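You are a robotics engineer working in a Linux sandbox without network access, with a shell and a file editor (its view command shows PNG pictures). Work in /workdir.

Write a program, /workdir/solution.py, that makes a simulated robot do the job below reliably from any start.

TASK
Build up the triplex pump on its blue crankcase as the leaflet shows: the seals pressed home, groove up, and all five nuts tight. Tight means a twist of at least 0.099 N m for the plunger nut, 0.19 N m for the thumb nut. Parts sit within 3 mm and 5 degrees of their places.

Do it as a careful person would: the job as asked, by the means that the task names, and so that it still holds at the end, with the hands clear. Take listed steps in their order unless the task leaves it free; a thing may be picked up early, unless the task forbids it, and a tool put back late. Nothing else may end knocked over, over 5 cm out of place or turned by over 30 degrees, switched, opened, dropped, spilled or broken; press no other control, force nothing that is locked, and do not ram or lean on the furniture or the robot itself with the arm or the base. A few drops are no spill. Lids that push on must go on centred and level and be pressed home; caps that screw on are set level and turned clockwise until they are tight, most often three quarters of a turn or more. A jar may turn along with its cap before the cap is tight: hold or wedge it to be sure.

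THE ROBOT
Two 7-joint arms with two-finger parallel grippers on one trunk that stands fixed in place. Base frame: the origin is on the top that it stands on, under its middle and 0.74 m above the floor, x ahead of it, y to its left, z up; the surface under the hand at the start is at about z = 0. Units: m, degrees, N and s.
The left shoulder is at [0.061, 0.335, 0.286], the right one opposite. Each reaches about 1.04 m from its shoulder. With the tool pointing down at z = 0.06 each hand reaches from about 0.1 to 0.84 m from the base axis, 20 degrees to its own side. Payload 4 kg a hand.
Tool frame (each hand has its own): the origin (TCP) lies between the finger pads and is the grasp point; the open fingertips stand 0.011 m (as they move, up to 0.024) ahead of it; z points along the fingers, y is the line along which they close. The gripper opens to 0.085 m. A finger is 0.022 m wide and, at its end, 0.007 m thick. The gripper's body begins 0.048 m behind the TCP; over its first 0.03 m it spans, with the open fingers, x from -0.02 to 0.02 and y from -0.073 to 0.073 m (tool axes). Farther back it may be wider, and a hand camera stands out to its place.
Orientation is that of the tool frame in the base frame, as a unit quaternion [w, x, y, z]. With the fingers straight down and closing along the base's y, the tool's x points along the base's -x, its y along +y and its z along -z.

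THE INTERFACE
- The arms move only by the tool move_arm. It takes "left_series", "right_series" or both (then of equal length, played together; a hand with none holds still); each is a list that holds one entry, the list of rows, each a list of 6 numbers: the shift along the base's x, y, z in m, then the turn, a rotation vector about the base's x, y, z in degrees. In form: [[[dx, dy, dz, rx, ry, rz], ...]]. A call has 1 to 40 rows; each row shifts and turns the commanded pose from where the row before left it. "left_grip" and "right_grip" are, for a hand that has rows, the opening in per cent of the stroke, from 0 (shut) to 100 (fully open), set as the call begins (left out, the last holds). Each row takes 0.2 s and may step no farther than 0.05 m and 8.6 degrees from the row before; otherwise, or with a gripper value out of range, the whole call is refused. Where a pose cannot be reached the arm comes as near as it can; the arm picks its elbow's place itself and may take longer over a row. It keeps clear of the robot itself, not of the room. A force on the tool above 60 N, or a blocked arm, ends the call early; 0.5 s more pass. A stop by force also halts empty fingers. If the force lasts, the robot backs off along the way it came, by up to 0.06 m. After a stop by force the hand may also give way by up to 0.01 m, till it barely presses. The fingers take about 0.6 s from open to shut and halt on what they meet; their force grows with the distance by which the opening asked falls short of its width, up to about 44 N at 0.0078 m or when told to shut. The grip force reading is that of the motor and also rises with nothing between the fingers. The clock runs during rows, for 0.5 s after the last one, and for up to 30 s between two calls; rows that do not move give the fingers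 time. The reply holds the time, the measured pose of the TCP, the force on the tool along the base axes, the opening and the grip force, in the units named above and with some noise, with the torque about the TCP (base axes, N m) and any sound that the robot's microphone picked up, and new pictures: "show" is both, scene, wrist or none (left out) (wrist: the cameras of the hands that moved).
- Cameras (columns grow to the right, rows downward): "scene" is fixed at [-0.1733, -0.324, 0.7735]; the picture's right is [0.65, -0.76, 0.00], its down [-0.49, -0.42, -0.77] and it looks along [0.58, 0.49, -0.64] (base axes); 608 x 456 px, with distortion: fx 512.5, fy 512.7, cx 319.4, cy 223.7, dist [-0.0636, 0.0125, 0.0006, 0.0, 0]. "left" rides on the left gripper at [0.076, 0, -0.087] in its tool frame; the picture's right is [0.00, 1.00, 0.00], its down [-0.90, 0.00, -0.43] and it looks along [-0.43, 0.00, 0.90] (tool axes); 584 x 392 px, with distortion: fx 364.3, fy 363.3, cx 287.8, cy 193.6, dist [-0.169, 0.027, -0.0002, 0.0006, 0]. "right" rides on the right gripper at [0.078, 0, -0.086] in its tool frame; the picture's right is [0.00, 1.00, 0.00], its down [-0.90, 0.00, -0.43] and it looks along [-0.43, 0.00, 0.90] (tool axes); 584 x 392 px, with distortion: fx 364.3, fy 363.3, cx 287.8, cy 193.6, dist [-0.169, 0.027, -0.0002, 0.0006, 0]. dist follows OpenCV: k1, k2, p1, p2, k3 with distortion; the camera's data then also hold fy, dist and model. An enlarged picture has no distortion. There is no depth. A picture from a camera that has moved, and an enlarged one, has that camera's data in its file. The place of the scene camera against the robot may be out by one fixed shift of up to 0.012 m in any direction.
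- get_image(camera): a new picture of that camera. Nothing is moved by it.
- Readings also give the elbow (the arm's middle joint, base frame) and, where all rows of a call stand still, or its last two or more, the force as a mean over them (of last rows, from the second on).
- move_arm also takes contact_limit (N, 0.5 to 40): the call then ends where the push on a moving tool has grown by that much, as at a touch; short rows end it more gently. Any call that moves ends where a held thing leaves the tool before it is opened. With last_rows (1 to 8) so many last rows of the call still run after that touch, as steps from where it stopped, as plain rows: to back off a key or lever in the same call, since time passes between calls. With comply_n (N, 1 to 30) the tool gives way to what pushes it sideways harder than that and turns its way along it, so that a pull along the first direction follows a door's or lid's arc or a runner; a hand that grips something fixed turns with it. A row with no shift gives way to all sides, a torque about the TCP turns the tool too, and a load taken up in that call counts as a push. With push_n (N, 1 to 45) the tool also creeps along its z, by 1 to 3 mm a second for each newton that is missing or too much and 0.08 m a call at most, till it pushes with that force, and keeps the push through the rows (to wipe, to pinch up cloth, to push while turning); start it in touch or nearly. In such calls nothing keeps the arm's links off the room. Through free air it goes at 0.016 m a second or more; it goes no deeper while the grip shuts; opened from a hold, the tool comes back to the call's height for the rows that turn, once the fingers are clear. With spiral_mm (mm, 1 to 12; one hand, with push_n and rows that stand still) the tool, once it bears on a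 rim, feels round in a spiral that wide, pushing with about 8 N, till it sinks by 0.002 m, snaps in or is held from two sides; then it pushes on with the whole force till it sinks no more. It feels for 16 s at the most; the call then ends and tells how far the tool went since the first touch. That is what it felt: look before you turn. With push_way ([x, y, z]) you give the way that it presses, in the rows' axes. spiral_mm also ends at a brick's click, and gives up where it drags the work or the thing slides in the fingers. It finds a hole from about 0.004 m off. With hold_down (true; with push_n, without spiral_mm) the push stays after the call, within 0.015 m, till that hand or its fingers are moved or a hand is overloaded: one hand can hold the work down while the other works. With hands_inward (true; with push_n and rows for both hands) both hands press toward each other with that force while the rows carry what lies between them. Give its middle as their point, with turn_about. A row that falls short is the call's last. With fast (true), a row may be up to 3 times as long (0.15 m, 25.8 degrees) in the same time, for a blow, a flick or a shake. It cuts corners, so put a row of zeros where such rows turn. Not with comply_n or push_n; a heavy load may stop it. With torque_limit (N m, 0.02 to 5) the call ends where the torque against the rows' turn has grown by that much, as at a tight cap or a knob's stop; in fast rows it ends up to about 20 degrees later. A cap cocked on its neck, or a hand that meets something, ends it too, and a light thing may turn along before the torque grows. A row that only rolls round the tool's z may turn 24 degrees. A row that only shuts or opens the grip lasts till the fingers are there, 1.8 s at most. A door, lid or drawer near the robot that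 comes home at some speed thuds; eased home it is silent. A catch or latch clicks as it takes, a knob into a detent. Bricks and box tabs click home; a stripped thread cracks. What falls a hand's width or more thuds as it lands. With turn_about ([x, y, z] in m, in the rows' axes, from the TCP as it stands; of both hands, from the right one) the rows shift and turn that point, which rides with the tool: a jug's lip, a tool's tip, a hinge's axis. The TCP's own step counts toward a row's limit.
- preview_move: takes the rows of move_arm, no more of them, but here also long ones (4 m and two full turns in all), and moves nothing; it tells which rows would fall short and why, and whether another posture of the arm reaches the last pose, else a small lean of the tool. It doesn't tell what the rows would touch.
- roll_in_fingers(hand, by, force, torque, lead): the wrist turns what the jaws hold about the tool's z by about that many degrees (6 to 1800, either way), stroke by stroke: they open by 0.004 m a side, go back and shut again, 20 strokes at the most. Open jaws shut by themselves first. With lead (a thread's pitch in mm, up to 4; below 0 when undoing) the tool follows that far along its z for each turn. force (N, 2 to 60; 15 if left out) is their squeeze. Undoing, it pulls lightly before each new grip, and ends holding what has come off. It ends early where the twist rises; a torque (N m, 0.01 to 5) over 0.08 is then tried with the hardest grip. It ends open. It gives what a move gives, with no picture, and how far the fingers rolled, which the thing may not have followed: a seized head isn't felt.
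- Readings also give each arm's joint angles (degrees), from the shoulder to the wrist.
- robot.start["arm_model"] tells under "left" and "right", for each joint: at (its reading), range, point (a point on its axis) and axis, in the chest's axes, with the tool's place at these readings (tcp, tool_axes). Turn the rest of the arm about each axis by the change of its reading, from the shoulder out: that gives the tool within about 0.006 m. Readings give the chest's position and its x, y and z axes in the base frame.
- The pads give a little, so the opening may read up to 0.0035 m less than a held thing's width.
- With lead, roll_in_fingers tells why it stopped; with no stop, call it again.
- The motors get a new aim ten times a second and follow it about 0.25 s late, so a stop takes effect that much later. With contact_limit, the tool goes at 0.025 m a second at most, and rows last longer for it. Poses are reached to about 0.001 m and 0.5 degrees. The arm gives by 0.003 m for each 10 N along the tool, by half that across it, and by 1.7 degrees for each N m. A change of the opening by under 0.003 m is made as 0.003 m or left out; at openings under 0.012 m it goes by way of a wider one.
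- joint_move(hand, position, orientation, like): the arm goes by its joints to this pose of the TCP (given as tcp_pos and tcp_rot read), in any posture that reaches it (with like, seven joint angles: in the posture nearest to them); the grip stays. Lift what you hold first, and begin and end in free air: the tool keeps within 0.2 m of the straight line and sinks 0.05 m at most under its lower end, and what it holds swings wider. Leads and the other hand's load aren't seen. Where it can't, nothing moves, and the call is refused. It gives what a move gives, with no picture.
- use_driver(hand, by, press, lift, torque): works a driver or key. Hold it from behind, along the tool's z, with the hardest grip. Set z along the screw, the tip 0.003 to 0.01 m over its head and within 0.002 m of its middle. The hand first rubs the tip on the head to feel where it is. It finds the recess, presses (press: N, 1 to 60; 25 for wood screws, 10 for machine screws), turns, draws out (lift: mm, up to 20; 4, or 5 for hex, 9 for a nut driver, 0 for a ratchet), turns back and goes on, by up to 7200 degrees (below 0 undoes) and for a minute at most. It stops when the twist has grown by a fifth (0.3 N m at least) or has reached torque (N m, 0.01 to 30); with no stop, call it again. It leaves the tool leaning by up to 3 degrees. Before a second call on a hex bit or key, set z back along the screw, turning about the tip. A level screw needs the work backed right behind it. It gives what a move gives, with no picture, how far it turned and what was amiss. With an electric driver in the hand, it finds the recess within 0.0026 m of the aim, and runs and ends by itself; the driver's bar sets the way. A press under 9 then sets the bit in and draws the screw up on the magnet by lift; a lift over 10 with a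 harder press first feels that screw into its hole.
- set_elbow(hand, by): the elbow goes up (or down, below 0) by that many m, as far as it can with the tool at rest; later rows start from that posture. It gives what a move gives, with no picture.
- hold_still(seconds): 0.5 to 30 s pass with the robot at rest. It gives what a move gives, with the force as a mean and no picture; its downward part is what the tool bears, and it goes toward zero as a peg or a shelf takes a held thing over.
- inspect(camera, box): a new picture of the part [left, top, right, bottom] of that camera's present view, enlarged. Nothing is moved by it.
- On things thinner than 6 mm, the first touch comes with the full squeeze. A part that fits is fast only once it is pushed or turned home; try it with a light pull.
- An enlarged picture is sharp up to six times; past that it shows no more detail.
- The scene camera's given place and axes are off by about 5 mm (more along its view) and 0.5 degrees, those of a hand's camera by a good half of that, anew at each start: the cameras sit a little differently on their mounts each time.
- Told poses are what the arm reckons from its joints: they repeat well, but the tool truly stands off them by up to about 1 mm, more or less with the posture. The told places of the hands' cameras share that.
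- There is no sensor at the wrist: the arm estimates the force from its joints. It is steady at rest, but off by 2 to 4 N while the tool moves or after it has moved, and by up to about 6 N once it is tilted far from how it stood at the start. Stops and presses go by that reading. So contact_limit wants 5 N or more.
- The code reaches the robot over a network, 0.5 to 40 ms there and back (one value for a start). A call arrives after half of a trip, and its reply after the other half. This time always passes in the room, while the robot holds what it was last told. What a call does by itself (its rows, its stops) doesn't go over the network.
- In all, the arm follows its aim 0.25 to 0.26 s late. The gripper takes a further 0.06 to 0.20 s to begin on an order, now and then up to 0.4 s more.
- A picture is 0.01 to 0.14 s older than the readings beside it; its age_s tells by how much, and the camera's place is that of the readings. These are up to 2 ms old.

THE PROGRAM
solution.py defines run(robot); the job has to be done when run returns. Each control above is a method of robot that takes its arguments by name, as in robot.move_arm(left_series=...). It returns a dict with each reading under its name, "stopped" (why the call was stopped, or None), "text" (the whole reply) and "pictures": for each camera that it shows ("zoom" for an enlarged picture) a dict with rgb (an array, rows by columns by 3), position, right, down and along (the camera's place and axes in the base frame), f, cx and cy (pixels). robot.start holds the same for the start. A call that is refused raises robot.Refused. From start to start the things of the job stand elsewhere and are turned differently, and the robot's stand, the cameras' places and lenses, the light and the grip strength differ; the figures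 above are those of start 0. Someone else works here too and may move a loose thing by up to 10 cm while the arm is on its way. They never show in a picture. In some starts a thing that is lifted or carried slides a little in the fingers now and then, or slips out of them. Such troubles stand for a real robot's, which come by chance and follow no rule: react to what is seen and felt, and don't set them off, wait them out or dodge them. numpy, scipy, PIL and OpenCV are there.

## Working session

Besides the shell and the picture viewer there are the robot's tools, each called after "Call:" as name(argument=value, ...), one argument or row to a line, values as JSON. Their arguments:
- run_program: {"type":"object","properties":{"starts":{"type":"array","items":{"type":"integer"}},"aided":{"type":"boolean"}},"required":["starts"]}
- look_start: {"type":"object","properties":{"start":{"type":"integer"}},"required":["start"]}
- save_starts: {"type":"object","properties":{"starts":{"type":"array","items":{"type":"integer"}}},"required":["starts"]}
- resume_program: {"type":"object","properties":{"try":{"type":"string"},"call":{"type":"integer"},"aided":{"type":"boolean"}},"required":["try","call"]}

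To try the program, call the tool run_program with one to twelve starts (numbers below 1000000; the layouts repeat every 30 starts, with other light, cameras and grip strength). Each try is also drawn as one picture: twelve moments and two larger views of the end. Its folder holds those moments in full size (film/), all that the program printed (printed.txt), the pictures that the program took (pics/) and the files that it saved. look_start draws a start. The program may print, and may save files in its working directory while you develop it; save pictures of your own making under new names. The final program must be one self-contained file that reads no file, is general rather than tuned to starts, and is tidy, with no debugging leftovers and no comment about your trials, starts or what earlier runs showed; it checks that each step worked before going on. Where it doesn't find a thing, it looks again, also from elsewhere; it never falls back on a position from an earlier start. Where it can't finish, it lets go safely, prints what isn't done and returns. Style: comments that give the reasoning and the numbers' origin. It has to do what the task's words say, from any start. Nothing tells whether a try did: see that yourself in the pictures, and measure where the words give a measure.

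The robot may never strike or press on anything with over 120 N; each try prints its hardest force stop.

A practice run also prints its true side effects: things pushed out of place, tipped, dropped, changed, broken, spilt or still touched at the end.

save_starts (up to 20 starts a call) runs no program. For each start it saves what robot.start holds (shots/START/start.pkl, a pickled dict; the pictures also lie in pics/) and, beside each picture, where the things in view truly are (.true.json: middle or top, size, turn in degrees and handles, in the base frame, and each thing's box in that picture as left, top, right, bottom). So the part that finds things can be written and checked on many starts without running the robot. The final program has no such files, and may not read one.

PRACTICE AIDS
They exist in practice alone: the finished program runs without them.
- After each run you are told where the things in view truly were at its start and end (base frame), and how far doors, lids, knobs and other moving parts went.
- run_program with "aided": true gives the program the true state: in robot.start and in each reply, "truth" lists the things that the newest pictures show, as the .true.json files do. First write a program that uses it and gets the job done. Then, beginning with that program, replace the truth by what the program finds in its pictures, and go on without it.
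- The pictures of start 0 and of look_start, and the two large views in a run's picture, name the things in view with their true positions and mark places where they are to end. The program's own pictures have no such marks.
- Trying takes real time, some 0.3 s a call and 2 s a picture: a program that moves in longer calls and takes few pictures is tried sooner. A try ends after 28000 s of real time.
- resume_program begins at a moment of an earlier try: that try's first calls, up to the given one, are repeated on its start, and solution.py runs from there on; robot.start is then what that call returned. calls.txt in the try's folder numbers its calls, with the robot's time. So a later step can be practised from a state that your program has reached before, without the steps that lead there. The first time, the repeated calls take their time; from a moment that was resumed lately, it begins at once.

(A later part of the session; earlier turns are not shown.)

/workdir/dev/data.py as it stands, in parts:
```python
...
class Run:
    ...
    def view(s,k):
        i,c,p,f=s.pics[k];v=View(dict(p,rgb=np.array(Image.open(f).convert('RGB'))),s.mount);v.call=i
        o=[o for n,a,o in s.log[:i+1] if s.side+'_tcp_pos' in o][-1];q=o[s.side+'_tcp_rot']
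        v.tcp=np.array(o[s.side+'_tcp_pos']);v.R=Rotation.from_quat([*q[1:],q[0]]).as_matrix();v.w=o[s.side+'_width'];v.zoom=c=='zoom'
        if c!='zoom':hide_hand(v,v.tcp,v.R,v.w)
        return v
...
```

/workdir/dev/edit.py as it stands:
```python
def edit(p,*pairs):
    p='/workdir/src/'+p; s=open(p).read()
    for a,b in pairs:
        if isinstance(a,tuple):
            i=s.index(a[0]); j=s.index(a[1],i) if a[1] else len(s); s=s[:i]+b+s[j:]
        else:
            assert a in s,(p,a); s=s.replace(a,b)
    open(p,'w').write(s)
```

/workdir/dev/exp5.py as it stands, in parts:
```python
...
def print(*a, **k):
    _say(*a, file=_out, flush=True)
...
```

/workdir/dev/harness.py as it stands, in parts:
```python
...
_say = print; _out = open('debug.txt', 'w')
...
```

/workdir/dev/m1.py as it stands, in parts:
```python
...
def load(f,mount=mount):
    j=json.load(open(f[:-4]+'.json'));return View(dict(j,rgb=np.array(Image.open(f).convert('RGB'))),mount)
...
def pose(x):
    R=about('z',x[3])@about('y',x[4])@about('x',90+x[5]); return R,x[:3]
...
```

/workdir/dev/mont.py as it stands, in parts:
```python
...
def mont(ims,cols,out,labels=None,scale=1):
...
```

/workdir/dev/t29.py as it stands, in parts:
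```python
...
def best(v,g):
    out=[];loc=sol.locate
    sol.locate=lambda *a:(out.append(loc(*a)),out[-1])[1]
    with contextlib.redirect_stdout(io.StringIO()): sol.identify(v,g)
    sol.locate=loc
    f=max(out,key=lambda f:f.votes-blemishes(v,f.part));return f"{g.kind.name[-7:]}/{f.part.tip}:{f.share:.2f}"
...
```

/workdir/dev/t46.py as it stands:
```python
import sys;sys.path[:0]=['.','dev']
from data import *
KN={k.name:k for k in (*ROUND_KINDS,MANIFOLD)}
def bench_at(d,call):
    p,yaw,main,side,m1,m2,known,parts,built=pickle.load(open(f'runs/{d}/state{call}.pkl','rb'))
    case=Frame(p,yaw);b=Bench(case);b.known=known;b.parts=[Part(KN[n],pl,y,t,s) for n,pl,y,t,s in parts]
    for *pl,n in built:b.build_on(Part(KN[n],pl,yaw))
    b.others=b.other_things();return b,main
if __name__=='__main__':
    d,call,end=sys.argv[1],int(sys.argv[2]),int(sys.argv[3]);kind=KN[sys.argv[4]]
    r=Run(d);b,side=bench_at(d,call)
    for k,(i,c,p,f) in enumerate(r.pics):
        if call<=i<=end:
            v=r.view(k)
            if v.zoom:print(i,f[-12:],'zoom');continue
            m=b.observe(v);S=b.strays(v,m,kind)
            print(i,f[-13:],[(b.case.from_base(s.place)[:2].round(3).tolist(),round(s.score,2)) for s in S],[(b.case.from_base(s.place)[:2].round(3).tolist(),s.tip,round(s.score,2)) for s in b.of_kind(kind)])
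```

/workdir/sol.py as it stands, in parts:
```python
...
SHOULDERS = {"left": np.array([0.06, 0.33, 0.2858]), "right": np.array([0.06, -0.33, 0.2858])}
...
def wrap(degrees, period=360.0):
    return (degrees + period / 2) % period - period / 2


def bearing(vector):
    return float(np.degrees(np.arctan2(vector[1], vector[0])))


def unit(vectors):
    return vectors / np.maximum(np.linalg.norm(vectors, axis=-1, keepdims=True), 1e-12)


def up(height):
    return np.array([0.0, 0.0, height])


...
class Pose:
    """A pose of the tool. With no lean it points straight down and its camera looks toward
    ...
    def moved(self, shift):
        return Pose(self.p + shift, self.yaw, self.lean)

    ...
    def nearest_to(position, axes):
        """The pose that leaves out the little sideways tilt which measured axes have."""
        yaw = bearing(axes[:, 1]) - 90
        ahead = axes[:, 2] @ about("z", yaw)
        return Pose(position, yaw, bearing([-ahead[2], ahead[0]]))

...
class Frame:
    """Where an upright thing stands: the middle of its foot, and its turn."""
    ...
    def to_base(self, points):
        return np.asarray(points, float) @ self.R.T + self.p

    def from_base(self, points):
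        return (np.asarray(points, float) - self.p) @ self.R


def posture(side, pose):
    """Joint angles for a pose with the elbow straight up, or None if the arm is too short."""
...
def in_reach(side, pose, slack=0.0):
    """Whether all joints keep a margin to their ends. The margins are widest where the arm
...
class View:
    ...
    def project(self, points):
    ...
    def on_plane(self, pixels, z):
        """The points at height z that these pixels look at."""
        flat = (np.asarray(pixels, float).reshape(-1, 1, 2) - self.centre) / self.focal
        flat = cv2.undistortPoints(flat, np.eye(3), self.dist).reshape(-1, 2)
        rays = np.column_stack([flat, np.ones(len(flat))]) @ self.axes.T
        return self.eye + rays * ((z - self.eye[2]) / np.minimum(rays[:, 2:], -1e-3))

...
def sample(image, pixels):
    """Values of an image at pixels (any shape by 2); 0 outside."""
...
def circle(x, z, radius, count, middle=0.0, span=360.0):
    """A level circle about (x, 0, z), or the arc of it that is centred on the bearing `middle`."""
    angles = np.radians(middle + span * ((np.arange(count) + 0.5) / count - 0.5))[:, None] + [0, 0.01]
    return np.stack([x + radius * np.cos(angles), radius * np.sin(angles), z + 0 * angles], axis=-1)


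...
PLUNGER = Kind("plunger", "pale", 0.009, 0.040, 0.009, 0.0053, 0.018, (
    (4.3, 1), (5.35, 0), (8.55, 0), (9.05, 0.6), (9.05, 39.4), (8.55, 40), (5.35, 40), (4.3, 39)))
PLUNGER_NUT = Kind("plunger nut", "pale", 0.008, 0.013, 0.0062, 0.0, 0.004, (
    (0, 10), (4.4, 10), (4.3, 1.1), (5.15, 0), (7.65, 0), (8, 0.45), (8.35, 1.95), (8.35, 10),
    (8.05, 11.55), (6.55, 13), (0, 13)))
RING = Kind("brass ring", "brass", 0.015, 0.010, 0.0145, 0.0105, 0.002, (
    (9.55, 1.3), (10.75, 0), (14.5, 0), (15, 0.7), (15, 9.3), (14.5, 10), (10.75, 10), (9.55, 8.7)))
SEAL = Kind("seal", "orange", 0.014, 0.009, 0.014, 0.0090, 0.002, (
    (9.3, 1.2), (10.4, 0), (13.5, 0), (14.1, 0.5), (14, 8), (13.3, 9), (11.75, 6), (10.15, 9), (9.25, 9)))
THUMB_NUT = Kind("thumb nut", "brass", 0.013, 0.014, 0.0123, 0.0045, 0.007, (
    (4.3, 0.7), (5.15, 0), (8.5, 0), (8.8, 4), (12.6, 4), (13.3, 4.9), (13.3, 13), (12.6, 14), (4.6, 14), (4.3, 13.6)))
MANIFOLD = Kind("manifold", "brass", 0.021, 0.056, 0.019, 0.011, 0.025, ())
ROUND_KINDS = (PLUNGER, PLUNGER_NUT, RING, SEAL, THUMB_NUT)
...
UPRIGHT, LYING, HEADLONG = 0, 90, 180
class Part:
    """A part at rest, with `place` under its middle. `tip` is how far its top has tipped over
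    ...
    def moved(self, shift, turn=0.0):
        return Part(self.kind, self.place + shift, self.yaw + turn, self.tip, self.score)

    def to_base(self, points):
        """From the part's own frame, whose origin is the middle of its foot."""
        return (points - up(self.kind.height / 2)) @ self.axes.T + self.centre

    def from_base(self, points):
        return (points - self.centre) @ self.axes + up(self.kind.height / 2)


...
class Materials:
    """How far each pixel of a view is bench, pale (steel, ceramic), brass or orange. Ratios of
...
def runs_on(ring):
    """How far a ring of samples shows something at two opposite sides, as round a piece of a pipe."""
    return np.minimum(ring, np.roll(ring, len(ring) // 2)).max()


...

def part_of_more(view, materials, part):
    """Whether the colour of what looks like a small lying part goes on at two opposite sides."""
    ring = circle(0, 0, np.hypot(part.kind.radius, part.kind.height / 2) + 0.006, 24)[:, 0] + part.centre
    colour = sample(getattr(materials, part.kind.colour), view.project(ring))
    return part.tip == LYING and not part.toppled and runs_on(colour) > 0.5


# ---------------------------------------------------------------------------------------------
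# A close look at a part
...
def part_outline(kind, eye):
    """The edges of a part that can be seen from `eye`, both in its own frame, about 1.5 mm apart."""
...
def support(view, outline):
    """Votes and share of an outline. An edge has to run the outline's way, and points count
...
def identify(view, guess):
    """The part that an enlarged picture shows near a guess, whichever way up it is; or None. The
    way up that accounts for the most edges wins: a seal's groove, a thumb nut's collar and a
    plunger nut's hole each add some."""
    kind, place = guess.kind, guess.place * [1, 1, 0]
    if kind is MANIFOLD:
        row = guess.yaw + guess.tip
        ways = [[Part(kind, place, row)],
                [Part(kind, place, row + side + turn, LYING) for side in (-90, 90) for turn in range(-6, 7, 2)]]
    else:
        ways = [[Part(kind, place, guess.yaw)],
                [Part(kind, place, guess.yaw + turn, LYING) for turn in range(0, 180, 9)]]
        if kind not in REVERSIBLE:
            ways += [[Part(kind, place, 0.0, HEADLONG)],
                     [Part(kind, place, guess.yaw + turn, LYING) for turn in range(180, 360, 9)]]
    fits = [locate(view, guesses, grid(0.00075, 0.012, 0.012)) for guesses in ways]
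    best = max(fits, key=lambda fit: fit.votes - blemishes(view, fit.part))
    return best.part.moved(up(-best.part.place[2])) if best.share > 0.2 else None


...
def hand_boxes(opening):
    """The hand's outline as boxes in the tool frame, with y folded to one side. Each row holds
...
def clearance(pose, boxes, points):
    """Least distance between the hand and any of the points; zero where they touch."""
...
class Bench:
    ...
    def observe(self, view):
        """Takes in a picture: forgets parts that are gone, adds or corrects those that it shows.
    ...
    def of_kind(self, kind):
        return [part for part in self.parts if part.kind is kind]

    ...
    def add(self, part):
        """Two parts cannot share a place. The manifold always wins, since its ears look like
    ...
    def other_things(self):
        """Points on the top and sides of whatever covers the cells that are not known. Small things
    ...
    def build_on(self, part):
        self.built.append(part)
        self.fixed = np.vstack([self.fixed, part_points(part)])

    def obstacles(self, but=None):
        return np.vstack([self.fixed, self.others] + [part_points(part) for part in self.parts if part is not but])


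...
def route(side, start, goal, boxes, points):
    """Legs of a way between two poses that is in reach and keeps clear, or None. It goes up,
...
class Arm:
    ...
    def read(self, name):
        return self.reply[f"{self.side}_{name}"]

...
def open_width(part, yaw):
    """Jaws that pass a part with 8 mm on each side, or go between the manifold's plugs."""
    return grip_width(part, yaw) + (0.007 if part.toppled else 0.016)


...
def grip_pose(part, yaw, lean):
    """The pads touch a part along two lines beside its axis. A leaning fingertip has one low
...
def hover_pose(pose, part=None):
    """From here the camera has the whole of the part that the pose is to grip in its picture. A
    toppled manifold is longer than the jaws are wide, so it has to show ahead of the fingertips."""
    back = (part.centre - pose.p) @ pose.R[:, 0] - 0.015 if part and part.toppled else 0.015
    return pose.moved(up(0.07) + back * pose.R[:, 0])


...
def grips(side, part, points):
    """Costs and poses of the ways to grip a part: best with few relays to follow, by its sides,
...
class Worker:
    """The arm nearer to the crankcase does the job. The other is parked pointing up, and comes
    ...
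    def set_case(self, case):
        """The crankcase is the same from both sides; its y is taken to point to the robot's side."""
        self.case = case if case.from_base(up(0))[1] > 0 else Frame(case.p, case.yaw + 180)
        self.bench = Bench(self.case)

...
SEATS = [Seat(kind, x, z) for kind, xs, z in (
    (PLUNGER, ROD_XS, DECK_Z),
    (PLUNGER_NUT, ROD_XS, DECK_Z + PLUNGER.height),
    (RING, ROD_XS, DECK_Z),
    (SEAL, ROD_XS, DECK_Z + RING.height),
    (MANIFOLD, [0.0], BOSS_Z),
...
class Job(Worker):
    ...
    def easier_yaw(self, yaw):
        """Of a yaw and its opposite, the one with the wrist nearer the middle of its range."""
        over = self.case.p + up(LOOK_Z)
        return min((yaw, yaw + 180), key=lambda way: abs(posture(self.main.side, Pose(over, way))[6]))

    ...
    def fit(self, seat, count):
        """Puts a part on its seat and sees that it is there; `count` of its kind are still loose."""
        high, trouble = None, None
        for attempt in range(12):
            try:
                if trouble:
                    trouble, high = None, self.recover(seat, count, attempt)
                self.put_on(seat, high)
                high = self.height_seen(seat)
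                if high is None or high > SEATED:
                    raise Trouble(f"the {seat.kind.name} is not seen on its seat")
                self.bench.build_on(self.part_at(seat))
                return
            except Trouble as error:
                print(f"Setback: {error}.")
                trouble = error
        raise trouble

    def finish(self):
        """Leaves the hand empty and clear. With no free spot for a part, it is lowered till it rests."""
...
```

```bash
cd /workdir && cat > dev/t58.py <<'E'
import sys;sys.path[:0]=['.','dev']
from t46 import *
from multiprocessing import Pool
def job(d):
    try:r=Run(d)
    except Exception as e:return []
    out=[]
    for k,(i,c,pp,f) in enumerate(r.pics):
        if c!='zoom' or r.pics[k-1][1]!=r.side:continue
        v=r.view(k-1);z=r.view(k)
        kinds=[q for q in (PLUNGER,RING,SEAL,THUMB_NUT) if abs(v.w-2*q.radius-.016)<.0009]
        if not kinds or v.tcp[2]>.13:continue
        kind=kinds[0];g=Part(kind,z.on_plane(z.size/2,kind.height/2)[0]*[1,1,0]);part=identify(z,g)
        share=0 if part is None else support(z,part.to_base(part_outline(kind,part.from_base(z.eye))))[1]
        out.append((d,i,kind.name,part and part.tip,round(share,2),f))
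    return out
if __name__=='__main__':
    with Pool(2) as p:R=sum(p.map(job,[d[5:] for d in sorted(glob.glob('runs/019_*')+glob.glob('runs/02[01]_*'))]),[])
    for kn in KN:
      for tip in (0,90,180,None):
            S=[r for r in R if r[2]==kn and r[3]==tip]
            if S:print(kn,tip,len(S),np.percentile([r[4] for r in S],[0,10,50,90,100]).round(2))
    L=[r for r in R if r[4]<.7];print([r[:5] for r in L])
    mont([Image.open(r[5]).convert('RGB') for r in L[:24]],6,'view/a.png',[f'{r[2]} {r[3]} {r[4]}' for r in L[:24]],.45)
E
time python3 dev/t58.py
```

```text
plunger 0 99 [0.55 0.85 0.92 0.97 1.  ]
brass ring 0 90 [0.85 0.92 0.96 0.99 1.  ]
seal 0 89 [0.94 0.96 0.97 0.99 0.99]
seal 90 6 [0.86 0.88 0.92 0.95 0.97]
seal 180 6 [0.93 0.94 0.96 0.98 0.98]
seal None 1 [0. 0. 0. 0. 0.]
thumb nut 0 65 [0.78 0.84 0.87 0.91 0.93]
thumb nut 90 9 [0.66 0.76 0.82 0.86 0.88]
thumb nut 180 4 [0.86 0.86 0.88 0.88 0.88]
[('019_start22', 74, 'seal', None, 0), ('021_start15', 88, 'plunger', 0, 0.66), ('021_start26', 412, 'thumb nut', 90, 0.66), ('021_start29', 50, 'plunger', 0, 0.55)]
real	2m8.273s
user	3m42.206s
sys	0m24.935s
```

```bash
cd /workdir/dev && cat > e.py <<'E'
from edit import edit
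edit('45_shape.py',
 ('''    return best.part.moved(up(-best.part.place[2])) if best.share > 0.2 else None
''','''    # The coloured round parts reach a share of 0.65 at least; steel and ceramic can fade into the bench.
    least = 0.5 if kind in (RING, SEAL, THUMB_NUT) else 0.2
    return best.part.moved(up(-best.part.place[2])) if best.share > least else None
'''))
E
python3 e.py; cd ..; cat > dev/mkres.py <<'E'
import sys,pickle,base64,zlib,numpy as np
S={}
for spec in sys.argv[1:]:
    d,call,seat=spec.split(':');st=list(pickle.load(open(f'runs/{d}/state{call}.pkl','rb')));log=pickle.load(open(f'runs/{d}/log.pkl','rb'))
    conv=lambda o:o.tolist() if isinstance(o,(np.ndarray,np.generic)) else [conv(x) for x in o] if isinstance(o,(list,tuple)) else o
    o=log[int(call)][2];S[o['t']]=(conv(st),int(seat));print(spec,log[int(call)][0],o['t'],file=sys.stderr)
print(f'''
import base64 as _b, zlib as _z
_ST = _pickle.loads(_z.decompress(_b.b64decode({base64.b64encode(zlib.compress(pickle.dumps(S))).decode()!r})))
SEATED = 0.0105
def _run(robot):
    (p, yaw, main, side, m1, m2, known, parts, built), n = _ST[min(_ST, key=lambda t: abs(t - robot.start['t']))]
    KN = {{k.name: k for k in (*ROUND_KINDS, MANIFOLD)}}
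    job = Job(robot)
    if main == 'right': job.main, job.spare = job.spare, job.main
    job.arm = job.main if side == main else job.spare
    job.set_case(Frame(p, yaw)); job.main.mount, job.spare.mount = np.array(m1), np.array(m2)
    b = job.bench; b.known = np.array(known); b.others = b.other_things(); b.parts = [Part(KN[a], *r) for a, *r in parts]
    job.along, job.across = (job.easier_yaw(job.case.yaw + turn) for turn in (0, 90))
    for *pl, a in built: b.build_on(Part(KN[a], pl, job.along))
    b.kinds = {{s.kind for s in SEATS[n:]}}
    print('case', job.main.side, job.case.p, job.case.yaw, job.main.mount * 1000)
    g = Worker.grip
    def _g(self, part, pose):
        print('GRIP', part.kind.name, part.tip, self.case.from_base(part.place).round(3), 'turn', round(wrap(pose.yaw - part.yaw)), 'lean', round(pose.lean), self.arm.side); g(self, part, pose)
    Worker.grip = _g; Job.screw = lambda self, seat, high: None
    try: job.fit(SEATS[n], 1); _say('done')
    except Trouble as e: _say('LOST', e)
    job.finish()
''')
E
python3 dev/mkres.py 043_start8:98:2 043_start7:232:2 043_start3:258:5 043_start1:327:2 043_start4:215:2 043_start5:102:2 > dev/res.py; cat src/[0-9]*.py > sol.py; cat sol.py dev/harness.py dev/res.py | sed 's/for attempt in range(12):/for attempt in range(5):/' > solution.py; python3 -c "import ast;ast.parse(open('solution.py').read())"
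```

```text
Traceback (most recent call last):
  File "/workdir/dev/mkres.py", line 6, in <module>
    o=log[int(call)][2];S[o['t']]=(conv(st),int(seat));print(spec,log[int(call)][0],o['t'],file=sys.stderr)
                          ~^^^^^
KeyError: 't'
```

```bash
cd /workdir && sed -i "s/    o=log\[int(call)\]\[2\];/    call=max(i for i in range(int(call)+1) if log[i][0]=='move_arm');o=log[call][2];/; s/print(spec,log\[int(call)\]\[0\]/print(spec,call/" dev/mkres.py && python3 dev/mkres.py 043_start8:98:2 043_start7:232:2 043_start3:258:5 043_start1:327:2 043_start4:215:2 043_start5:102:2 > dev/res.py; cat sol.py dev/harness.py dev/res.py | sed 's/for attempt in range(12):/for attempt in range(5):/' > solution.py; python3 -c "import ast;ast.parse(open('solution.py').read())"; sed -n 94,98p runs/043_start8/calls.txt
```

```text
94 189.2 s move_arm
95 190.4 s move_arm
96 195.1 s move_arm
97 195.1 s get_image
98 195.1 s inspect043_start8:98:2 96 195.1
043_start7:232:2 232 407.4
043_start3:258:5 256 483.7
043_start1:327:2 327 647.5
043_start4:215:2 215 438.2
043_start5:102:2 100 215.0
```

Call:
resume_program(
  try="043_start8",
  call=96,
)

```text
start 8: the program ran to its end; ended at 316 s after 71 calls; force stops 0; side effects: none; picture: runs/044_start8/film.png
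truly, at the start (base frame, m): ceramic plunger middle [0.566, -0.35, 0.02], turned 115.0 degrees; brass ring middle [0.722, -0.368, 0.005], turned 17.0 degrees; brass ring middle [0.275, -0.393, 0.005], turned -131.0 degrees; ceramic plunger middle [0.311, -0.233, 0.02], turned 116.0 degrees; brass ring middle [0.384, -0.37, 0.005], turned -165.0 degrees; pump manifold middle [0.524, -0.139, 0.028], turned -60.0 degrees; plunger nut middle [0.248, -0.221, 0.007], turned 13.0 degrees; plunger seal middle [0.698, -0.415, 0.005], turned -135.0 degrees; plunger nut middle [0.398, -0.006, 0.007], turned -118.0 degrees; plunger seal middle [0.609, -0.459, 0.005], turned 14.0 degrees; plunger seal middle [0.495, -0.346, 0.005], turned -46.0 degrees; thumb nut middle [0.225, -0.088, 0.007], turned -154.0 degrees; thumb nut middle [0.356, -0.277, 0.007], turned 48.0 degrees; leaflet middle [0.607, -0.001, 0.133], turned -45.0 degrees; push pin middle [0.694, -0.486, 0.016], turned -45.0 degrees; safety catch middle [0.665, -0.535, 0.01], turned -45.0 degrees
truly, at the end (base frame, m): ceramic plunger middle [0.445, -0.219, 0.068], turned 69.0 degrees; brass ring middle [0.722, -0.368, 0.005], turned 17.0 degrees; ceramic plunger middle [0.286, -0.022, 0.009], turned 5.0 degrees; brass ring middle [0.275, -0.393, 0.005], turned -131.0 degrees; ceramic plunger middle [0.417, -0.191, 0.068], turned 61.0 degrees; brass ring middle [0.384, -0.37, 0.005], turned -165.0 degrees; pump manifold middle [0.524, -0.139, 0.028], turned -60.0 degrees; plunger nut middle [0.248, -0.221, 0.007], turned 13.0 degrees; plunger seal middle [0.698, -0.415, 0.005], turned -135.0 degrees; plunger nut middle [0.398, -0.006, 0.007], turned -118.0 degrees; plunger seal middle [0.609, -0.459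, 0.005], turned 14.0 degrees; plunger nut middle [0.375, 0.127, 0.007], turned -137.0 degrees; plunger seal middle [0.495, -0.346, 0.005], turned -46.0 degrees; thumb nut middle [0.225, -0.088, 0.007], turned -155.0 degrees; thumb nut middle [0.356, -0.277, 0.007], turned 48.0 degrees
LOST no plunger is found where it can be gripped
```

Call:
resume_program(
  try="043_start7",
  call=232,
)

```text
start 7: the program ran to its end; ended at 540 s after 68 calls; force stops 0; side effects: none; picture: runs/045_start7/film.png
truly, at the start (base frame, m): ceramic plunger middle [0.242, 0.337, 0.02], turned -73.0 degrees; brass ring middle [0.261, -0.027, 0.005], turned 118.0 degrees; ceramic plunger middle [0.479, 0.309, 0.02], turned 175.0 degrees; brass ring middle [0.2, -0.087, 0.005], turned 52.0 degrees; ceramic plunger middle [0.234, 0.56, 0.02], turned -45.0 degrees; brass ring middle [0.196, 0.043, 0.005], turned 4.0 degrees; pump manifold middle [0.42, -0.11, 0.028], turned -107.0 degrees; plunger nut middle [0.322, 0.333, 0.007], turned -106.0 degrees; plunger seal middle [0.504, -0.026, 0.005], turned 93.0 degrees; plunger nut middle [0.498, 0.238, 0.007], turned 18.0 degrees; plunger seal middle [0.257, 0.187, 0.005], turned -14.0 degrees; plunger nut middle [0.489, 0.368, 0.007], turned 59.0 degrees; plunger seal middle [0.337, -0.113, 0.005], turned -160.0 degrees; thumb nut middle [0.429, 0.026, 0.007], turned 134.0 degrees; thumb nut middle [0.436, 0.479, 0.007], turned 36.0 degrees; push pin middle [0.347, -0.235, 0.016], turned -90.0 degrees
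truly, at the end (base frame, m): ceramic plunger middle [0.36, 0.17, 0.068], turned 166.0 degrees; brass ring middle [0.261, -0.027, 0.005], turned 118.0 degrees; ceramic plunger middle [0.36, 0.21, 0.068], turned -15.0 degrees; brass ring middle [0.2, -0.087, 0.005], turned 52.0 degrees; ceramic plunger middle [0.36, 0.13, 0.068], turned 167.0 degrees; brass ring middle [0.196, 0.043, 0.005], turned 4.0 degrees; pump manifold middle [0.42, -0.11, 0.028], turned -107.0 degrees; plunger nut middle [0.322, 0.333, 0.007], turned -106.0 degrees; plunger seal middle [0.504, -0.026, 0.005], turned 93.0 degrees; plunger nut middle [0.5, 0.241, 0.007], turned 12.0 degrees; plunger seal middle [0.257, 0.187, 0.005], turned -14.0 degrees; plunger nut middle [0.489, 0.368, 0.007], turned 59.0 degrees; plunger seal middle [0.337, -0.113, 0.005], turned -160.0 degrees; thumb nut middle [0.429, 0.026, 0.007], turned 134.0 degrees; thumb nut middle [0.436, 0.479, 0.007], turned 36.0 degrees; leaflet middle [0.629, 0.17, 0.133], turned -90.0 degrees
done
```

Call:
resume_program(
  try="043_start3",
  call=256,
)

```text
start 3: the program ran to its end; ended at 526 s after 31 calls; force stops 0; side effects: none; picture: runs/046_start3/film.png
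truly, at the start (base frame, m): ceramic plunger middle [0.252, 0.379, 0.02], turned 130.0 degrees; brass ring middle [0.515, -0.043, 0.005], turned 34.0 degrees; ceramic plunger middle [0.432, 0.257, 0.02], turned 31.0 degrees; brass ring middle [0.322, 0.017, 0.005], turned 119.0 degrees; ceramic plunger middle [0.466, 0.455, 0.02], turned 15.0 degrees; pump manifold middle [0.44, -0.02, 0.028], turned -90.0 degrees; plunger nut middle [0.254, 0.27, 0.007], turned -13.0 degrees; plunger seal middle [0.25, 0.079, 0.005], turned 144.0 degrees; plunger nut middle [0.16, 0.36, 0.007], turned -37.0 degrees; plunger seal middle [0.225, 0.191, 0.005], turned -178.0 degrees; plunger nut middle [0.4, 0.441, 0.007], turned -97.0 degrees; plunger seal middle [0.476, 0.221, 0.005], turned -172.0 degrees; thumb nut middle [0.437, 0.391, 0.007], turned -89.0 degrees; thumb nut middle [0.13, 0.408, 0.007], turned -76.0 degrees; push pin middle [0.347, -0.185, 0.016], turned -90.0 degrees; trigger spring middle [0.387, -0.225, 0.025], turned -90.0 degrees
truly, at the end (base frame, m): ceramic plunger middle [0.36, 0.22, 0.068], turned 18.0 degrees; brass ring middle [0.515, -0.043, 0.005], turned 34.0 degrees; ceramic plunger middle [0.36, 0.18, 0.068], turned -59.0 degrees; brass ring middle [0.322, 0.017, 0.005], turned 119.0 degrees; ceramic plunger middle [0.36, 0.26, 0.068], turned 164.0 degrees; brass ring middle [0.227, -0.063, 0.005], turned 98.0 degrees; pump manifold middle [0.44, -0.02, 0.028], turned -90.0 degrees; plunger nut middle [0.36, 0.22, 0.102], turned 39.0 degrees; plunger seal middle [0.25, 0.079, 0.005], turned 144.0 degrees; plunger nut middle [0.36, 0.18, 0.102], turned -147.0 degrees; plunger seal middle [0.225, 0.191, 0.005], turned -178.0 degrees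; plunger nut middle [0.525, 0.282, 0.008], turned -90.0 degrees; plunger seal middle [0.476, 0.221, 0.005], turned -172.0 degrees; thumb nut middle [0.437, 0.391, 0.007], turned -89.0 degrees; thumb nut middle [0.13, 0.408, 0.007], turned -76.0 degrees; push pin middle [0.347, -0.185, 0.016], turned -90.0 degrees
LOST no plunger nut is found where it can be gripped
```

```bash
cd /workdir && cp keep/final3.py solution.py; cut -c1-210 runs/044_start8/debug.txt | head -50; echo; grep -v "^   " runs/045_start7/debug.txt; echo; cut -c1-210 runs/046_start3/debug.txt
```

```text
case right [ 0.4176 -0.1913 -0.0001] 134.94678600465116 [-0.607   1.1209 -0.5374  2.2705 -0.9979 -0.1762]
   #1 move_ r13 t198.3 p[ 0.2628 -0.0757  0.0964] F[-1.   0.9  0.7] Tz0.08 w0.056 q[ 58  22   9 126  -7  31 -36] 
GRIP plunger 90 [0.201 0.042 0.   ] turn 90 lean 0 right
   #4 move_ r17 t203.2 p[ 0.2462 -0.0782  0.0257] F[-1.9 -0.9 -1.4] Tz0.04 w0.056 q[ 57  33   5 132 -11  15 -37] 
   #5 move_ r1 t204.8 p[ 0.2462 -0.0782  0.0258] F[-1.8 -0.9 -1.3] Tz0.05 w0.04 q[ 57  33   5 132 -11  15 -37] 
   #6 move_ r4 t206.1 p[ 0.2605 -0.0769  0.0959] F[-0.5 -1.1  0.1] Tz0.16 w0.04 q[ 58  22   9 127  -7  31 -39] 
   #7 move_ r8 t208.2 p[ 0.2906 -0.0217  0.0656] F[ 0.  -0.6 -0.7] Tz0.01 w0.04 q[ 58  32   8 117  -8  32 -40] 
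   #8 move_ r3 t209.4 p[ 0.2904 -0.0217  0.0404] F[-1.2 -0.5 -0.7] Tz-0.06 w0.04 q[ 58  35   7 118  -9  27 -40] 
   #9 move_ r20 t212.7 p[ 0.2905 -0.0215  0.0258] F[-1.4 -0.2  1.4] Tz0.05 w0.04 q[ 57  37   6 118  -9  25 -39] stopped in row 14 (right hand): the force on the tool changed by as much as was asked; the command
   #10 move_ r1 t213.8 p[ 0.2905 -0.0215  0.0258] F[-1.2  0.   0.6] Tz0.06 w0.0565 q[ 57  37   6 118  -9  25 -39] 
   #11 move_ r3 t214.9 p[ 0.2908 -0.0216  0.0762] F[ 0.1 -0.3 -0.1] Tz0.09 w0.0565 q[ 59  30   8 117  -8  33 -41] 
   #12 move_ r19 t219.2 p[0.2883 0.0032 0.0891] F[ 0.6  1.1 -1.2] Tz0.14 w0.0345 q[62 50 -9 83 21 81 16] 
Setback: the plunger is not where it was seen.
   #15 move_ r1 t220.6 p[0.2883 0.0031 0.0894] F[ 0.5  1.1 -1.3] Tz0.16 w0.0565 q[62 50 -9 83 21 81 16] 
   #16 move_ r14 t224.1 p[ 0.3165 -0.0449  0.3096] F[-0.1 -1.1 -1.6] Tz0.06 w0.0853 q[ -8  14 -39 101 -23  69  98] 
   #18 move_ r9 t226.8 p[ 0.2862 -0.0641  0.1401] F[-0.4  0.  -0.6] Tz-0.12 w0.0853 q[  0  19 -32 137 -56  19 113] 
   #22 move_ r14 t231.6 p[0.2845 0.0013 0.089 ] F[-0.7  0.9  1.3] Tz0.14 w0.0345 q[76 50 16 84  6 77 29] 
Setback: the plunger is not where it was seen.
   #25 move_ r1 t233.0 p[0.2844 0.0012 0.0891] F[-0.8  0.7  1.4] Tz0.13 w0.0565 q[76 50 15 84  6 77 29] 
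   #26 move_ r14 t236.4 p[ 0.3124 -0.0465  0.3101] F[-1.6  0.5 -0.6] Tz-0.16 w0.0853 q[ 24  10   0 103 -31  73 107] 
   #28 move_ r9 t239.2 p[ 0.286  -0.0635  0.14  ] F[-0.2 -1.6  1.2] Tz-0.04 w0.0853 q[ 16  17 -11 138 -65  26 123] 
   #32 move_ r14 t243.8 p[0.2845 0.0013 0.0896] F[1.2 0.5 0.3] Tz-0.01 w0.0345 q[81 51 23 84  1 77 34] 
Setback: the plunger is not where it was seen.
   #35 move_ r1 t245.2 p[0.2842 0.0014 0.0898] F[ 1.3  0.5 -0.1] Tz0.0 w0.0565 q[81 51 23 84  1 77 34] 
   #36 move_ r14 t248.6 p[ 0.3121 -0.0463  0.3106] F[-0.8  0.6 -2.3] Tz-0.04 w0.0853 q[ 34  10  11 103 -33  74 109] 
   #38 move_ r30 t256.0 p[0.2759 0.0929 0.3096] F[0.5 0.5 0.6] Tz-0.01 w0.0853 q[  73   36    6   60    9  101 -142] 
   #40 move_ r40 t265.2 p[ 0.1335 -0.0706  0.31  ] F[ 0.2  0.5 -0.6] Tz0.11 w0.0853 q[ 73  14  20  98 -16  97 159] 
   #41 move_ r1 t265.9 p[ 0.1335 -0.0707  0.31  ] F[ 0.3  0.7 -0.5] Tz0.11 w0.0853 q[ 73  14  20  98 -16  97 159] 
   #43 move_ r40 t274.8 p[ 0.4707 -0.1071  0.3101] F[-0.8  1.  -0.6] Tz0.15 w0.0853 q[  46   31   14   68   10   93 -123] 
   #44 move_ r5 t276.3 p[ 0.4885 -0.1191  0.3102] F[ 0.1 -2.2  0.6] Tz0.15 w0.0853 q[  43   35   17   61    5   98 -132] 
   #46 move_ r11 t279.4 p[ 0.2908 -0.2801  0.3098] F[-0.1  1.1 -1.5] Tz0.12 w0.0853 q[  51    6   17  108   17   90 -142] 
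   #48 move_ r15 t283.3 p[ 0.7001 -0.3317  0.3097] F[ 0.2  0.2 -0.5] Tz-0.04 w0.0853 q[ 13  54  18  24   5 104 -90] 
   #50 move_ r11 t286.4 p[ 0.5233 -0.4703  0.3103] F[ 0.1 -0.3  0. ] Tz0.07 w0.0853 q[  18   29   27   77   17   81 -101] 
Setback: no plunger is found where it can be gripped.
   #52 move_ r1 t287.7 p[ 0.5235 -0.4702  0.3103] F[ 0.2 -0.1 -0.3] Tz0.07 w0.0565 q[  18   29   27   77   17   81 -101] 
   #53 move_ r7 t290.1 p[ 0.5511 -0.4226  0.3096] F[ 0.2  0.6 -0.1] Tz0.18 w0.0853 q[  18   39   29   61   10   96 -112] 
   #55 move_ r21 t295.1 p[ 0.5084 -0.5237  0.3104] F[-0.8 -0.6  1.3] Tz-0.06 w0.0853 q[-44  14 -18  94  -6  55  30] 
   #57 move_ r11 t298.0 p[ 0.6451 -0.3333  0.3106] F[ 0.  -1.   0.9] Tz0.04 w0.0853 q[-12  20 -16  91   9  41  -6] 
   #59 move_ r11 t301.2 p[ 0.8176 -0.4382  0.14  ] F[ 0.7 -0.8  1. ] Tz0.08 w0.0853 q[  4  57  11  53  15  49 -52] 
   #63 move_ r16 t305.5 p[ 0.3897 -0.3327  0.3106] F[-1.3 -0.8  0.2] Tz0.07 w0.0853 q[-13   4 -13 102   1  74   0] 
   #65 move_ r11 t308.5 p[ 0.4876 -0.121   0.3097] F[-0.1 -1.5  0.3] Tz0.3 w0.0853 q[ 15  13 -22  96  20  57 -44] 
   #67 move_ r15 t312.5 p[ 0.1389 -0.0998  0.3103] F[ 0.3 -0.9  0.3] Tz0.1 w0.0853 q[ 34 -12 -38 114   2  72 -73] 
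   #69 move_ r10 t315.3 p[0.2212 0.0919 0.3101] F[ 0.2 -0.5  1.1] Tz0.12 w0.0853 q[  59   23  -43   92   46   81 -111] 
Setback: no plunger is found where it can be gripped.
   #71 move_ r1 t316.2 p[0.2212 0.0917 0.3102] F[ 0.3 -0.4  1.1] Tz0.13 w0.0853 q[  59   23  -43   92   46   81 -111] 
real 143 from 21:45:51

case left [ 0.3607  0.1701 -0.0001] 90.29819238042053 [ 0.4475  0.5151 -1.3044  2.7389 -0.356  -0.1958]
GRIP plunger 90 [ 0.057 -0.085  0.   ] turn 90 lean 0 left
Setback: the plunger is not where it was seen.
Setback: the plunger is not where it was seen.
GRIP plunger 90 [-0.001 -0.122  0.   ] turn -180 lean 35 left
GRIP plunger 0 [ 0.269 -0.15   0.   ] turn -166 lean 0 left
real 156 from 21:55:01

case left [ 0.3603  0.2204 -0.    ] 89.88555234860274 [-0.6816  2.4883 -0.5459 -0.8741 -1.5107 -0.4605]
Setback: no plunger nut is found where it can be gripped.
   #1 move_ l1 t484.4 p[0.4075 0.2201 0.1915] F[-1.4 -0.7 -1.1] Tz-0.19 w0.0851 q[ 16  29   3  94  -6  77 -10] 
   #2 move_ l1 t485.1 p[0.4075 0.2201 0.1915] F[-1.  -0.7 -1.2] Tz-0.19 w0.0851 q[ 16  29   3  94  -6  77 -10] 
   #3 move_ l6 t486.9 p[0.4071 0.26   0.1912] F[-0.2 -0.2 -0.5] Tz-0.11 w0.0851 q[12 28  4 96 -4 76 -6] 
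   #6 move_ l15 t490.8 p[0.3791 0.1726 0.31  ] F[ 0.9  0.8 -1.1] Tz-0.1 w0.0851 q[  70   12   24  101   24   78 -113] 
   #8 move_ l11 t494.0 p[0.4956 0.2623 0.1397] F[ 0.6  1.5 -1.2] Tz-0.37 w0.0851 q[ 47  25  28 125  41  19 -91] 
   #12 move_ l13 t498.2 p[0.4166 0.1997 0.3601] F[-0.7  2.3 -1.5] Tz-0.15 w0.0851 q[  0  10 -24  86   5  84  -5] 
   #13 joint l t500.0 p[0.4175 0.2    0.3602] F[-0.5  0.9 -0.8] Tz-0.21 w0.0851 q[17  9 -4 86  1 84 -1] 
   #14 move_ l1 t500.7 p[0.4175 0.2    0.3601] F[-0.5  0.9 -0.9] Tz-0.2 w0.0851 q[17  9 -4 86  1 84 -1] 
   #15 move_ l1 t501.4 p[0.4175 0.2    0.3601] F[-0.3  0.8 -0.7] Tz-0.2 w0.0851 q[17  9 -4 86  1 84 -1] 
   #16 joint l t504.9 p[0.4617 0.2048 0.9852] F[ 4.   2.8 -2.4] Tz-0.66 w0.0851 q[ 18 -15   1  62  -1  28   1] 
   #17 joint r t508.5 p[0.2419 0.0039 0.36  ] F[ 0.2  0.  -0.7] Tz-0.01 w0.0851 q[60  9 -2 86  0 84  0] 
   #18 move_ r12 t511.4 p[0.3163 0.2089 0.2201] F[-0.5 -1.  -2.6] Tz-0.04 w0.0851 q[ 94  35  26  85  15  47 -67] 
   #20 move_ r11 t514.2 p[0.3381 0.1815 0.2199] F[ 0.2  1.2 -0.5] Tz-0.11 w0.0851 q[ 54  25 -11 101  13  25 -13] 
Setback: no plunger nut is found where it can be gripped.
   #22 move_ r1 t515.7 p[0.3381 0.1815 0.2199] F[ 0.3  1.2 -0.4] Tz-0.09 w0.0851 q[ 54  25 -11 101  13  25 -13] 
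   #23 move_ r8 t517.9 p[0.2993 0.1421 0.3101] F[ 0.8  0.7 -0.9] Tz-0.16 w0.0851 q[ 68  13  -2  99  19  42 -37] 
Setback: no plunger nut is found where it can be gripped.
   #25 move_ r1 t519.2 p[0.2992 0.1421 0.31  ] F[ 0.8  0.8 -0.8] Tz-0.18 w0.0851 q[ 68  13  -2  99  19  42 -37] 
   #26 move_ r7 t521.3 p[0.2518 0.1145 0.3103] F[ 0.   0.6 -2. ] Tz-0.12 w0.0851 q[ 92  11  13 102  26  50 -64] 
Setback: no plunger nut is found where it can be gripped.
   #28 move_ r1 t522.6 p[0.2519 0.1145 0.3102] F[ 0.   0.6 -2.1] Tz-0.11 w0.0851 q[ 92  11  13 102  26  50 -64] 
   #29 move_ r7 t524.6 p[0.1984 0.1    0.3099] F[ 1.1  0.  -3. ] Tz-0.17 w0.0851 q[107  14  19  99  28  62 -85] 
Setback: no plunger nut is found where it can be gripped.
   #31 move_ r1 t525.9 p[0.1984 0.1    0.31  ] F[ 1.  0. -3.] Tz-0.17 w0.0851 q[107  14  19  99  28  62 -85] 
real 35 from 22:05:16
```

```bash
cd /workdir && ls runs/044_start8/pics | grep png | head -12 | tr '\n' ' '; ls runs/046_start3/pics | grep png | tr '\n' ' '; cat > dev/t59.py <<'E'
import sys;sys.path[:0]=['.','dev']
from t46 import *
ims=[];lab=[]
for d,calls,kind in (('044_start8',[14,24],PLUNGER),('046_start3',[10],PLUNGER_NUT)):
    r=Run(d)
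    for k,(i,c,p,f) in enumerate(r.pics):
        if c=='zoom' and min(abs(i-x) for x in calls)<=1:
            v=r.view(k-1);z=r.view(k);g=Part(kind,z.on_plane(z.size/2,kind.radius)[0]*[1,1,0]);part=identify(z,g);m=Materials(v)
            print(d,i,part and (r.case.from_base(part.place).round(3),round(wrap(part.yaw-r.case.yaw)),part.tip,part_of_more(v,m,part)))
            ims+=[Image.fromarray(v.rgb),Image.fromarray((m.pale*255).astype(np.uint8)).convert('RGB'),Image.fromarray(z.rgb)];lab+=[f'{d} {i}']*3
mont(ims,3,'view/a.png',lab,.75)
E
python3 dev/t59.py
```

```text
122_right.png 123_zoom.png 134_right.png 135_zoom.png 139_right.png 141_right.png 142_right.png 143_zoom.png 145_right.png 146_zoom.png 150_right.png 152_right.png 300_left.png 301_zoom.png 303_left.png 305_left.png 306_left.png 307_zoom.png 315_right.png 318_right.png 321_right.png 324_right.png 327_right.png 044_start8 14 (array([ 0.212, -0.026,  0.   ]), -40, 90, np.True_)
044_start8 24 (array([ 0.212, -0.026,  0.   ]), -40, 90, np.True_)
046_start3 11 (array([ 0.062, -0.165,  0.   ]), 90, 90, np.False_)
```

View /workdir/view/a.png

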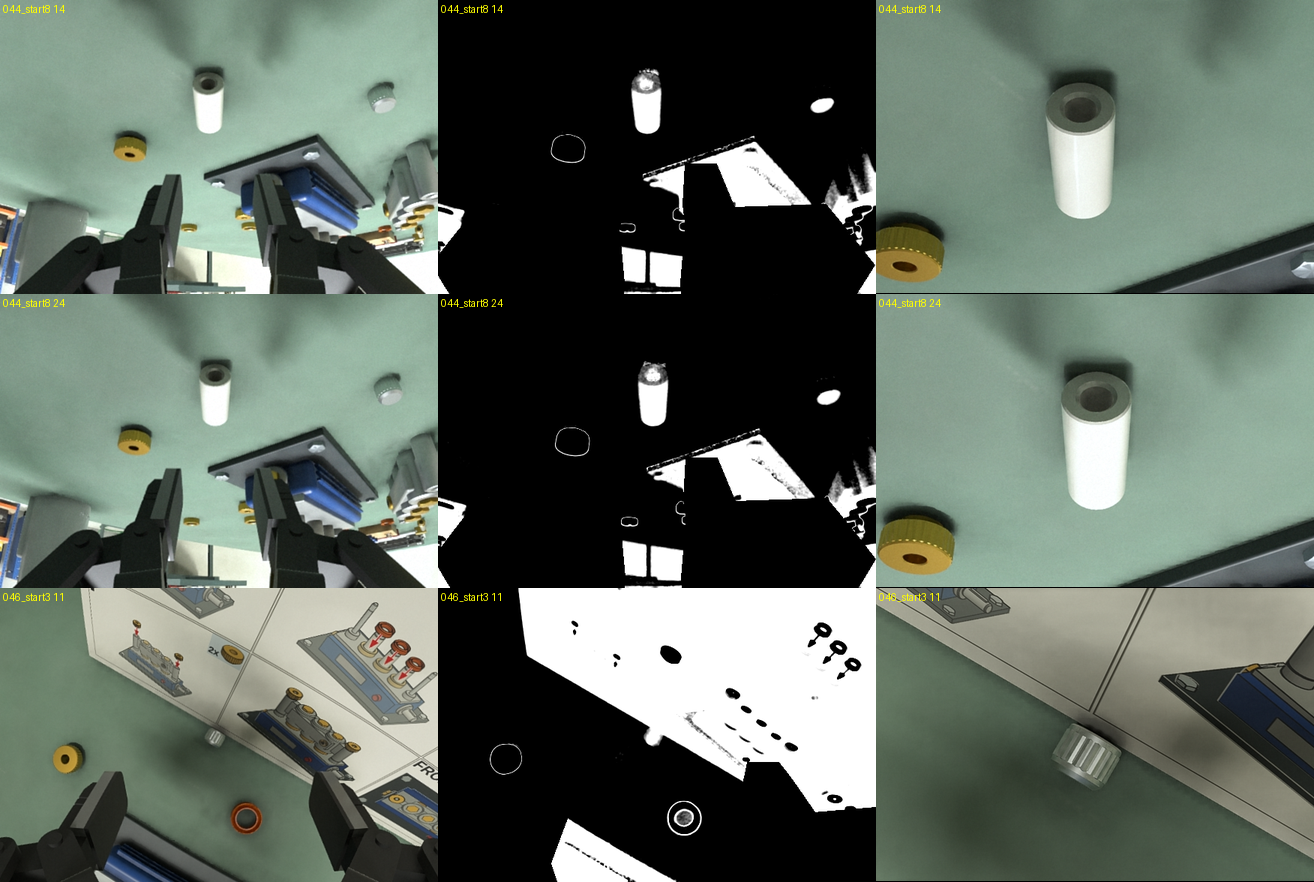

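```bash
cd /workdir/dev && cat > e.py <<'E'
from edit import edit
edit('40_parts.py',
 (('def part_of_more(',None),
'''def part_of_more(view, materials, part):
    """Whether the colour of what looks like a small lying part goes on at two opposite sides. Only
    a steep view tells: from 40 degrees of slant on, the part itself covers the ring round it."""
    ring = circle(0, 0, np.hypot(part.kind.radius, part.kind.height / 2) + 0.006, 24)[:, 0] + part.centre
    colour = sample(getattr(materials, part.kind.colour), view.project(ring))
    steep = unit(view.eye - part.centre)[2] > 0.85
    return steep and part.tip == LYING and not part.toppled and runs_on(colour) > 0.5
'''))
E
python3 e.py; cd ..; cat src/[0-9]*.py > sol.py; cat > dev/t60.py <<'E'
import sys;sys.path[:0]=['.','dev']
from t46 import *
b,side=bench_at('043_start3',258);r=Run('046_start3')
for k,(i,c,p,f) in enumerate(r.pics):
    if c=='left':b.observe(r.view(k))
part=Part(PLUNGER_NUT,b.case.to_base([.062,-.165,0]),b.case.yaw+90,LYING);b.add(part);b.others=b.other_things()
o=b.case.from_base(b.others);print(sorted(map(tuple,o[(abs(o[:,0]-.06)<.031)&(o[:,1]>-.225)&(o[:,1]<-.1)].round(3).tolist())))
pts=b.obstacles(part)
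for s in ('left','right'):
    for t in (0,90,180,270):
        row=[]
        for lean in (-55,-16,0,16,25,35):
            pose=grip_pose(part,part.yaw+t,lean);bx=hand_boxes(open_width(part,pose.yaw));h=hover_pose(pose,part)
            out=unit((b.case.p-SHOULDERS[s])*[1,1,0]);home=Pose(SHOULDERS[s]*[1,1,0]+.38*out+up(.36),bearing(-out))
            ok=in_reach(s,pose) and in_reach(s,h,.5)
            row.append(f"{lean}:{'R' if ok else '-'}{1000*clearance(pose,bx,pts):.0f}/{1000*clearance(h,bx,pts):.0f}{'W' if ok and route(s,home,h,bx,b.obstacles()) else ''}")
        print('    ',s[0],t,*row)
E
python3 dev/t60.py
```

```text
[(0.03, -0.22, 0.08), (0.03, -0.21, 0.06), (0.03, -0.2, 0.04), (0.03, -0.19, 0.02), (0.04, -0.22, 0.08), (0.04, -0.21, 0.06), (0.04, -0.2, 0.04), (0.04, -0.19, 0.02), (0.05, -0.22, 0.08), (0.05, -0.21, 0.06), (0.05, -0.2, 0.04), (0.05, -0.19, 0.02), (0.06, -0.22, 0.08), (0.06, -0.21, 0.06), (0.06, -0.2, 0.04), (0.06, -0.19, 0.02), (0.07, -0.22, 0.08), (0.07, -0.21, 0.06), (0.07, -0.2, 0.04), (0.07, -0.19, 0.02), (0.08, -0.22, 0.08), (0.08, -0.21, 0.06), (0.08, -0.2, 0.04), (0.08, -0.19, 0.02), (0.09, -0.22, 0.08), (0.09, -0.21, 0.06), (0.09, -0.2, 0.04), (0.09, -0.19, 0.02)]
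     l 0 -55:-0/21 -16:-16/29 0:R0/0W 16:R0/0 25:R0/0 35:R0/0
     l 90 -55:R0/1W -16:R0/11W 0:R0/12W 16:R0/11W 25:R0/7W 35:R0/1W
     l 180 -55:-0/0 -16:-0/29 0:-14/51 16:-16/32 25:-0/14 35:-0/0
     l 270 -55:R0/1W -16:R0/12W 0:R0/12W 16:R0/11W 25:R0/6W 35:R0/1W
     r 0 -55:R0/21W -16:-16/29 0:-0/0 16:-0/0 25:-0/0 35:-0/0
     r 90 -55:R0/1W -16:R0/11W 0:-0/12 16:-0/11 25:-0/7 35:-0/1
     r 180 -55:-0/0 -16:-0/29 0:-14/51 16:R16/32W 25:R0/14W 35:R0/0W
     r 270 -55:-0/1 -16:-0/12 0:-0/12 16:R0/11W 25:R0/6W 35:R0/1W
```

```bash
cd /workdir && cat >> dev/t60.py <<'E'
print([(round(c,2),round(wrap(p.yaw-part.yaw)),p.lean) for c,p in grips('right',part,pts)])
pose=grip_pose(part,part.yaw+180,16);h=hover_pose(pose,part);bx=hand_boxes(open_width(part,pose.yaw));print(posture('right',pose),posture('right',h),h.p)
for i in (17,20,23,26,29):
    o=r.log[i][2];q=o['right_tcp_rot'];s=Pose.nearest_to(o['right_tcp_pos'],Rotation.from_quat([*q[1:],q[0]]).as_matrix())
    print(i,s.p,s.yaw,s.lean,bool(route('right',s,h,bx,b.obstacles())))
for k,(i,c,p,f) in enumerate(r.pics):
    if c=='right':
        r.side=c;b.observe(r.view(k));print(i,[(b.case.from_base(q.place).round(3),q.tip) for q in b.of_kind(PLUNGER_NUT)])
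E
python3 dev/t60.py | tail -13; python3 - <<'E'
import pickle
log=pickle.load(open('/workdir/runs/046_start3/log.pkl','rb'))
print([(i,n) for i,(n,a,o) in enumerate(log)])
E
```

```text
     r 270 -55:-0/1 -16:-0/12 0:-0/12 16:R0/11W 25:R0/6W 35:R0/1W
[(np.float64(4.04), -180, 16.0)]
[ 58.5244  76.4597   0.      24.2622  14.3835  71.3503 117.6878] [ 59.5173  70.9632   0.      24.7596  14.1606  76.4373 117.9789] [0.5057 0.2821 0.0942]
17 [0.2419 0.0039 0.36  ] -118.66219699057328 0.09857836690599807 True
20 [0.3381 0.1815 0.2199] -119.83992550343126 -29.921051280321187 False
23 [0.2993 0.1421 0.3101] -134.9029224434234 -30.18008031078 False
26 [0.2518 0.1145 0.3103] -150.08507516809863 -30.14392312047933 False
29 [0.1984 0.1    0.3099] -165.00863670052894 -30.03686378773528 False
19 [(array([ 0.062, -0.165,  0.   ]), 90)]
21 [(array([ 0.062, -0.165,  0.   ]), 90)]
24 [(array([ 0.062, -0.165,  0.   ]), 90)]
27 [(array([ 0.062, -0.165,  0.   ]), 90)]
30 [(array([ 0.062, -0.165,  0.   ]), 90)]
[(0, 'start'), (1, 'move_arm'), (2, 'move_arm'), (3, 'move_arm'), (4, 'get_image'), (5, 'inspect'), (6, 'move_arm'), (7, 'get_image'), (8, 'move_arm'), (9, 'get_image'), (10, 'get_image'), (11, 'inspect'), (12, 'move_arm'), (13, 'joint_move'), (14, 'move_arm'), (15, 'move_arm'), (16, 'joint_move'), (17, 'joint_move'), (18, 'move_arm'), (19, 'get_image'), (20, 'move_arm'), (21, 'get_image'), (22, 'move_arm'), (23, 'move_arm'), (24, 'get_image'), (25, 'move_arm'), (26, 'move_arm'), (27, 'get_image'), (28, 'move_arm'), (29, 'move_arm'), (30, 'get_image'), (31, 'move_arm')]
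```

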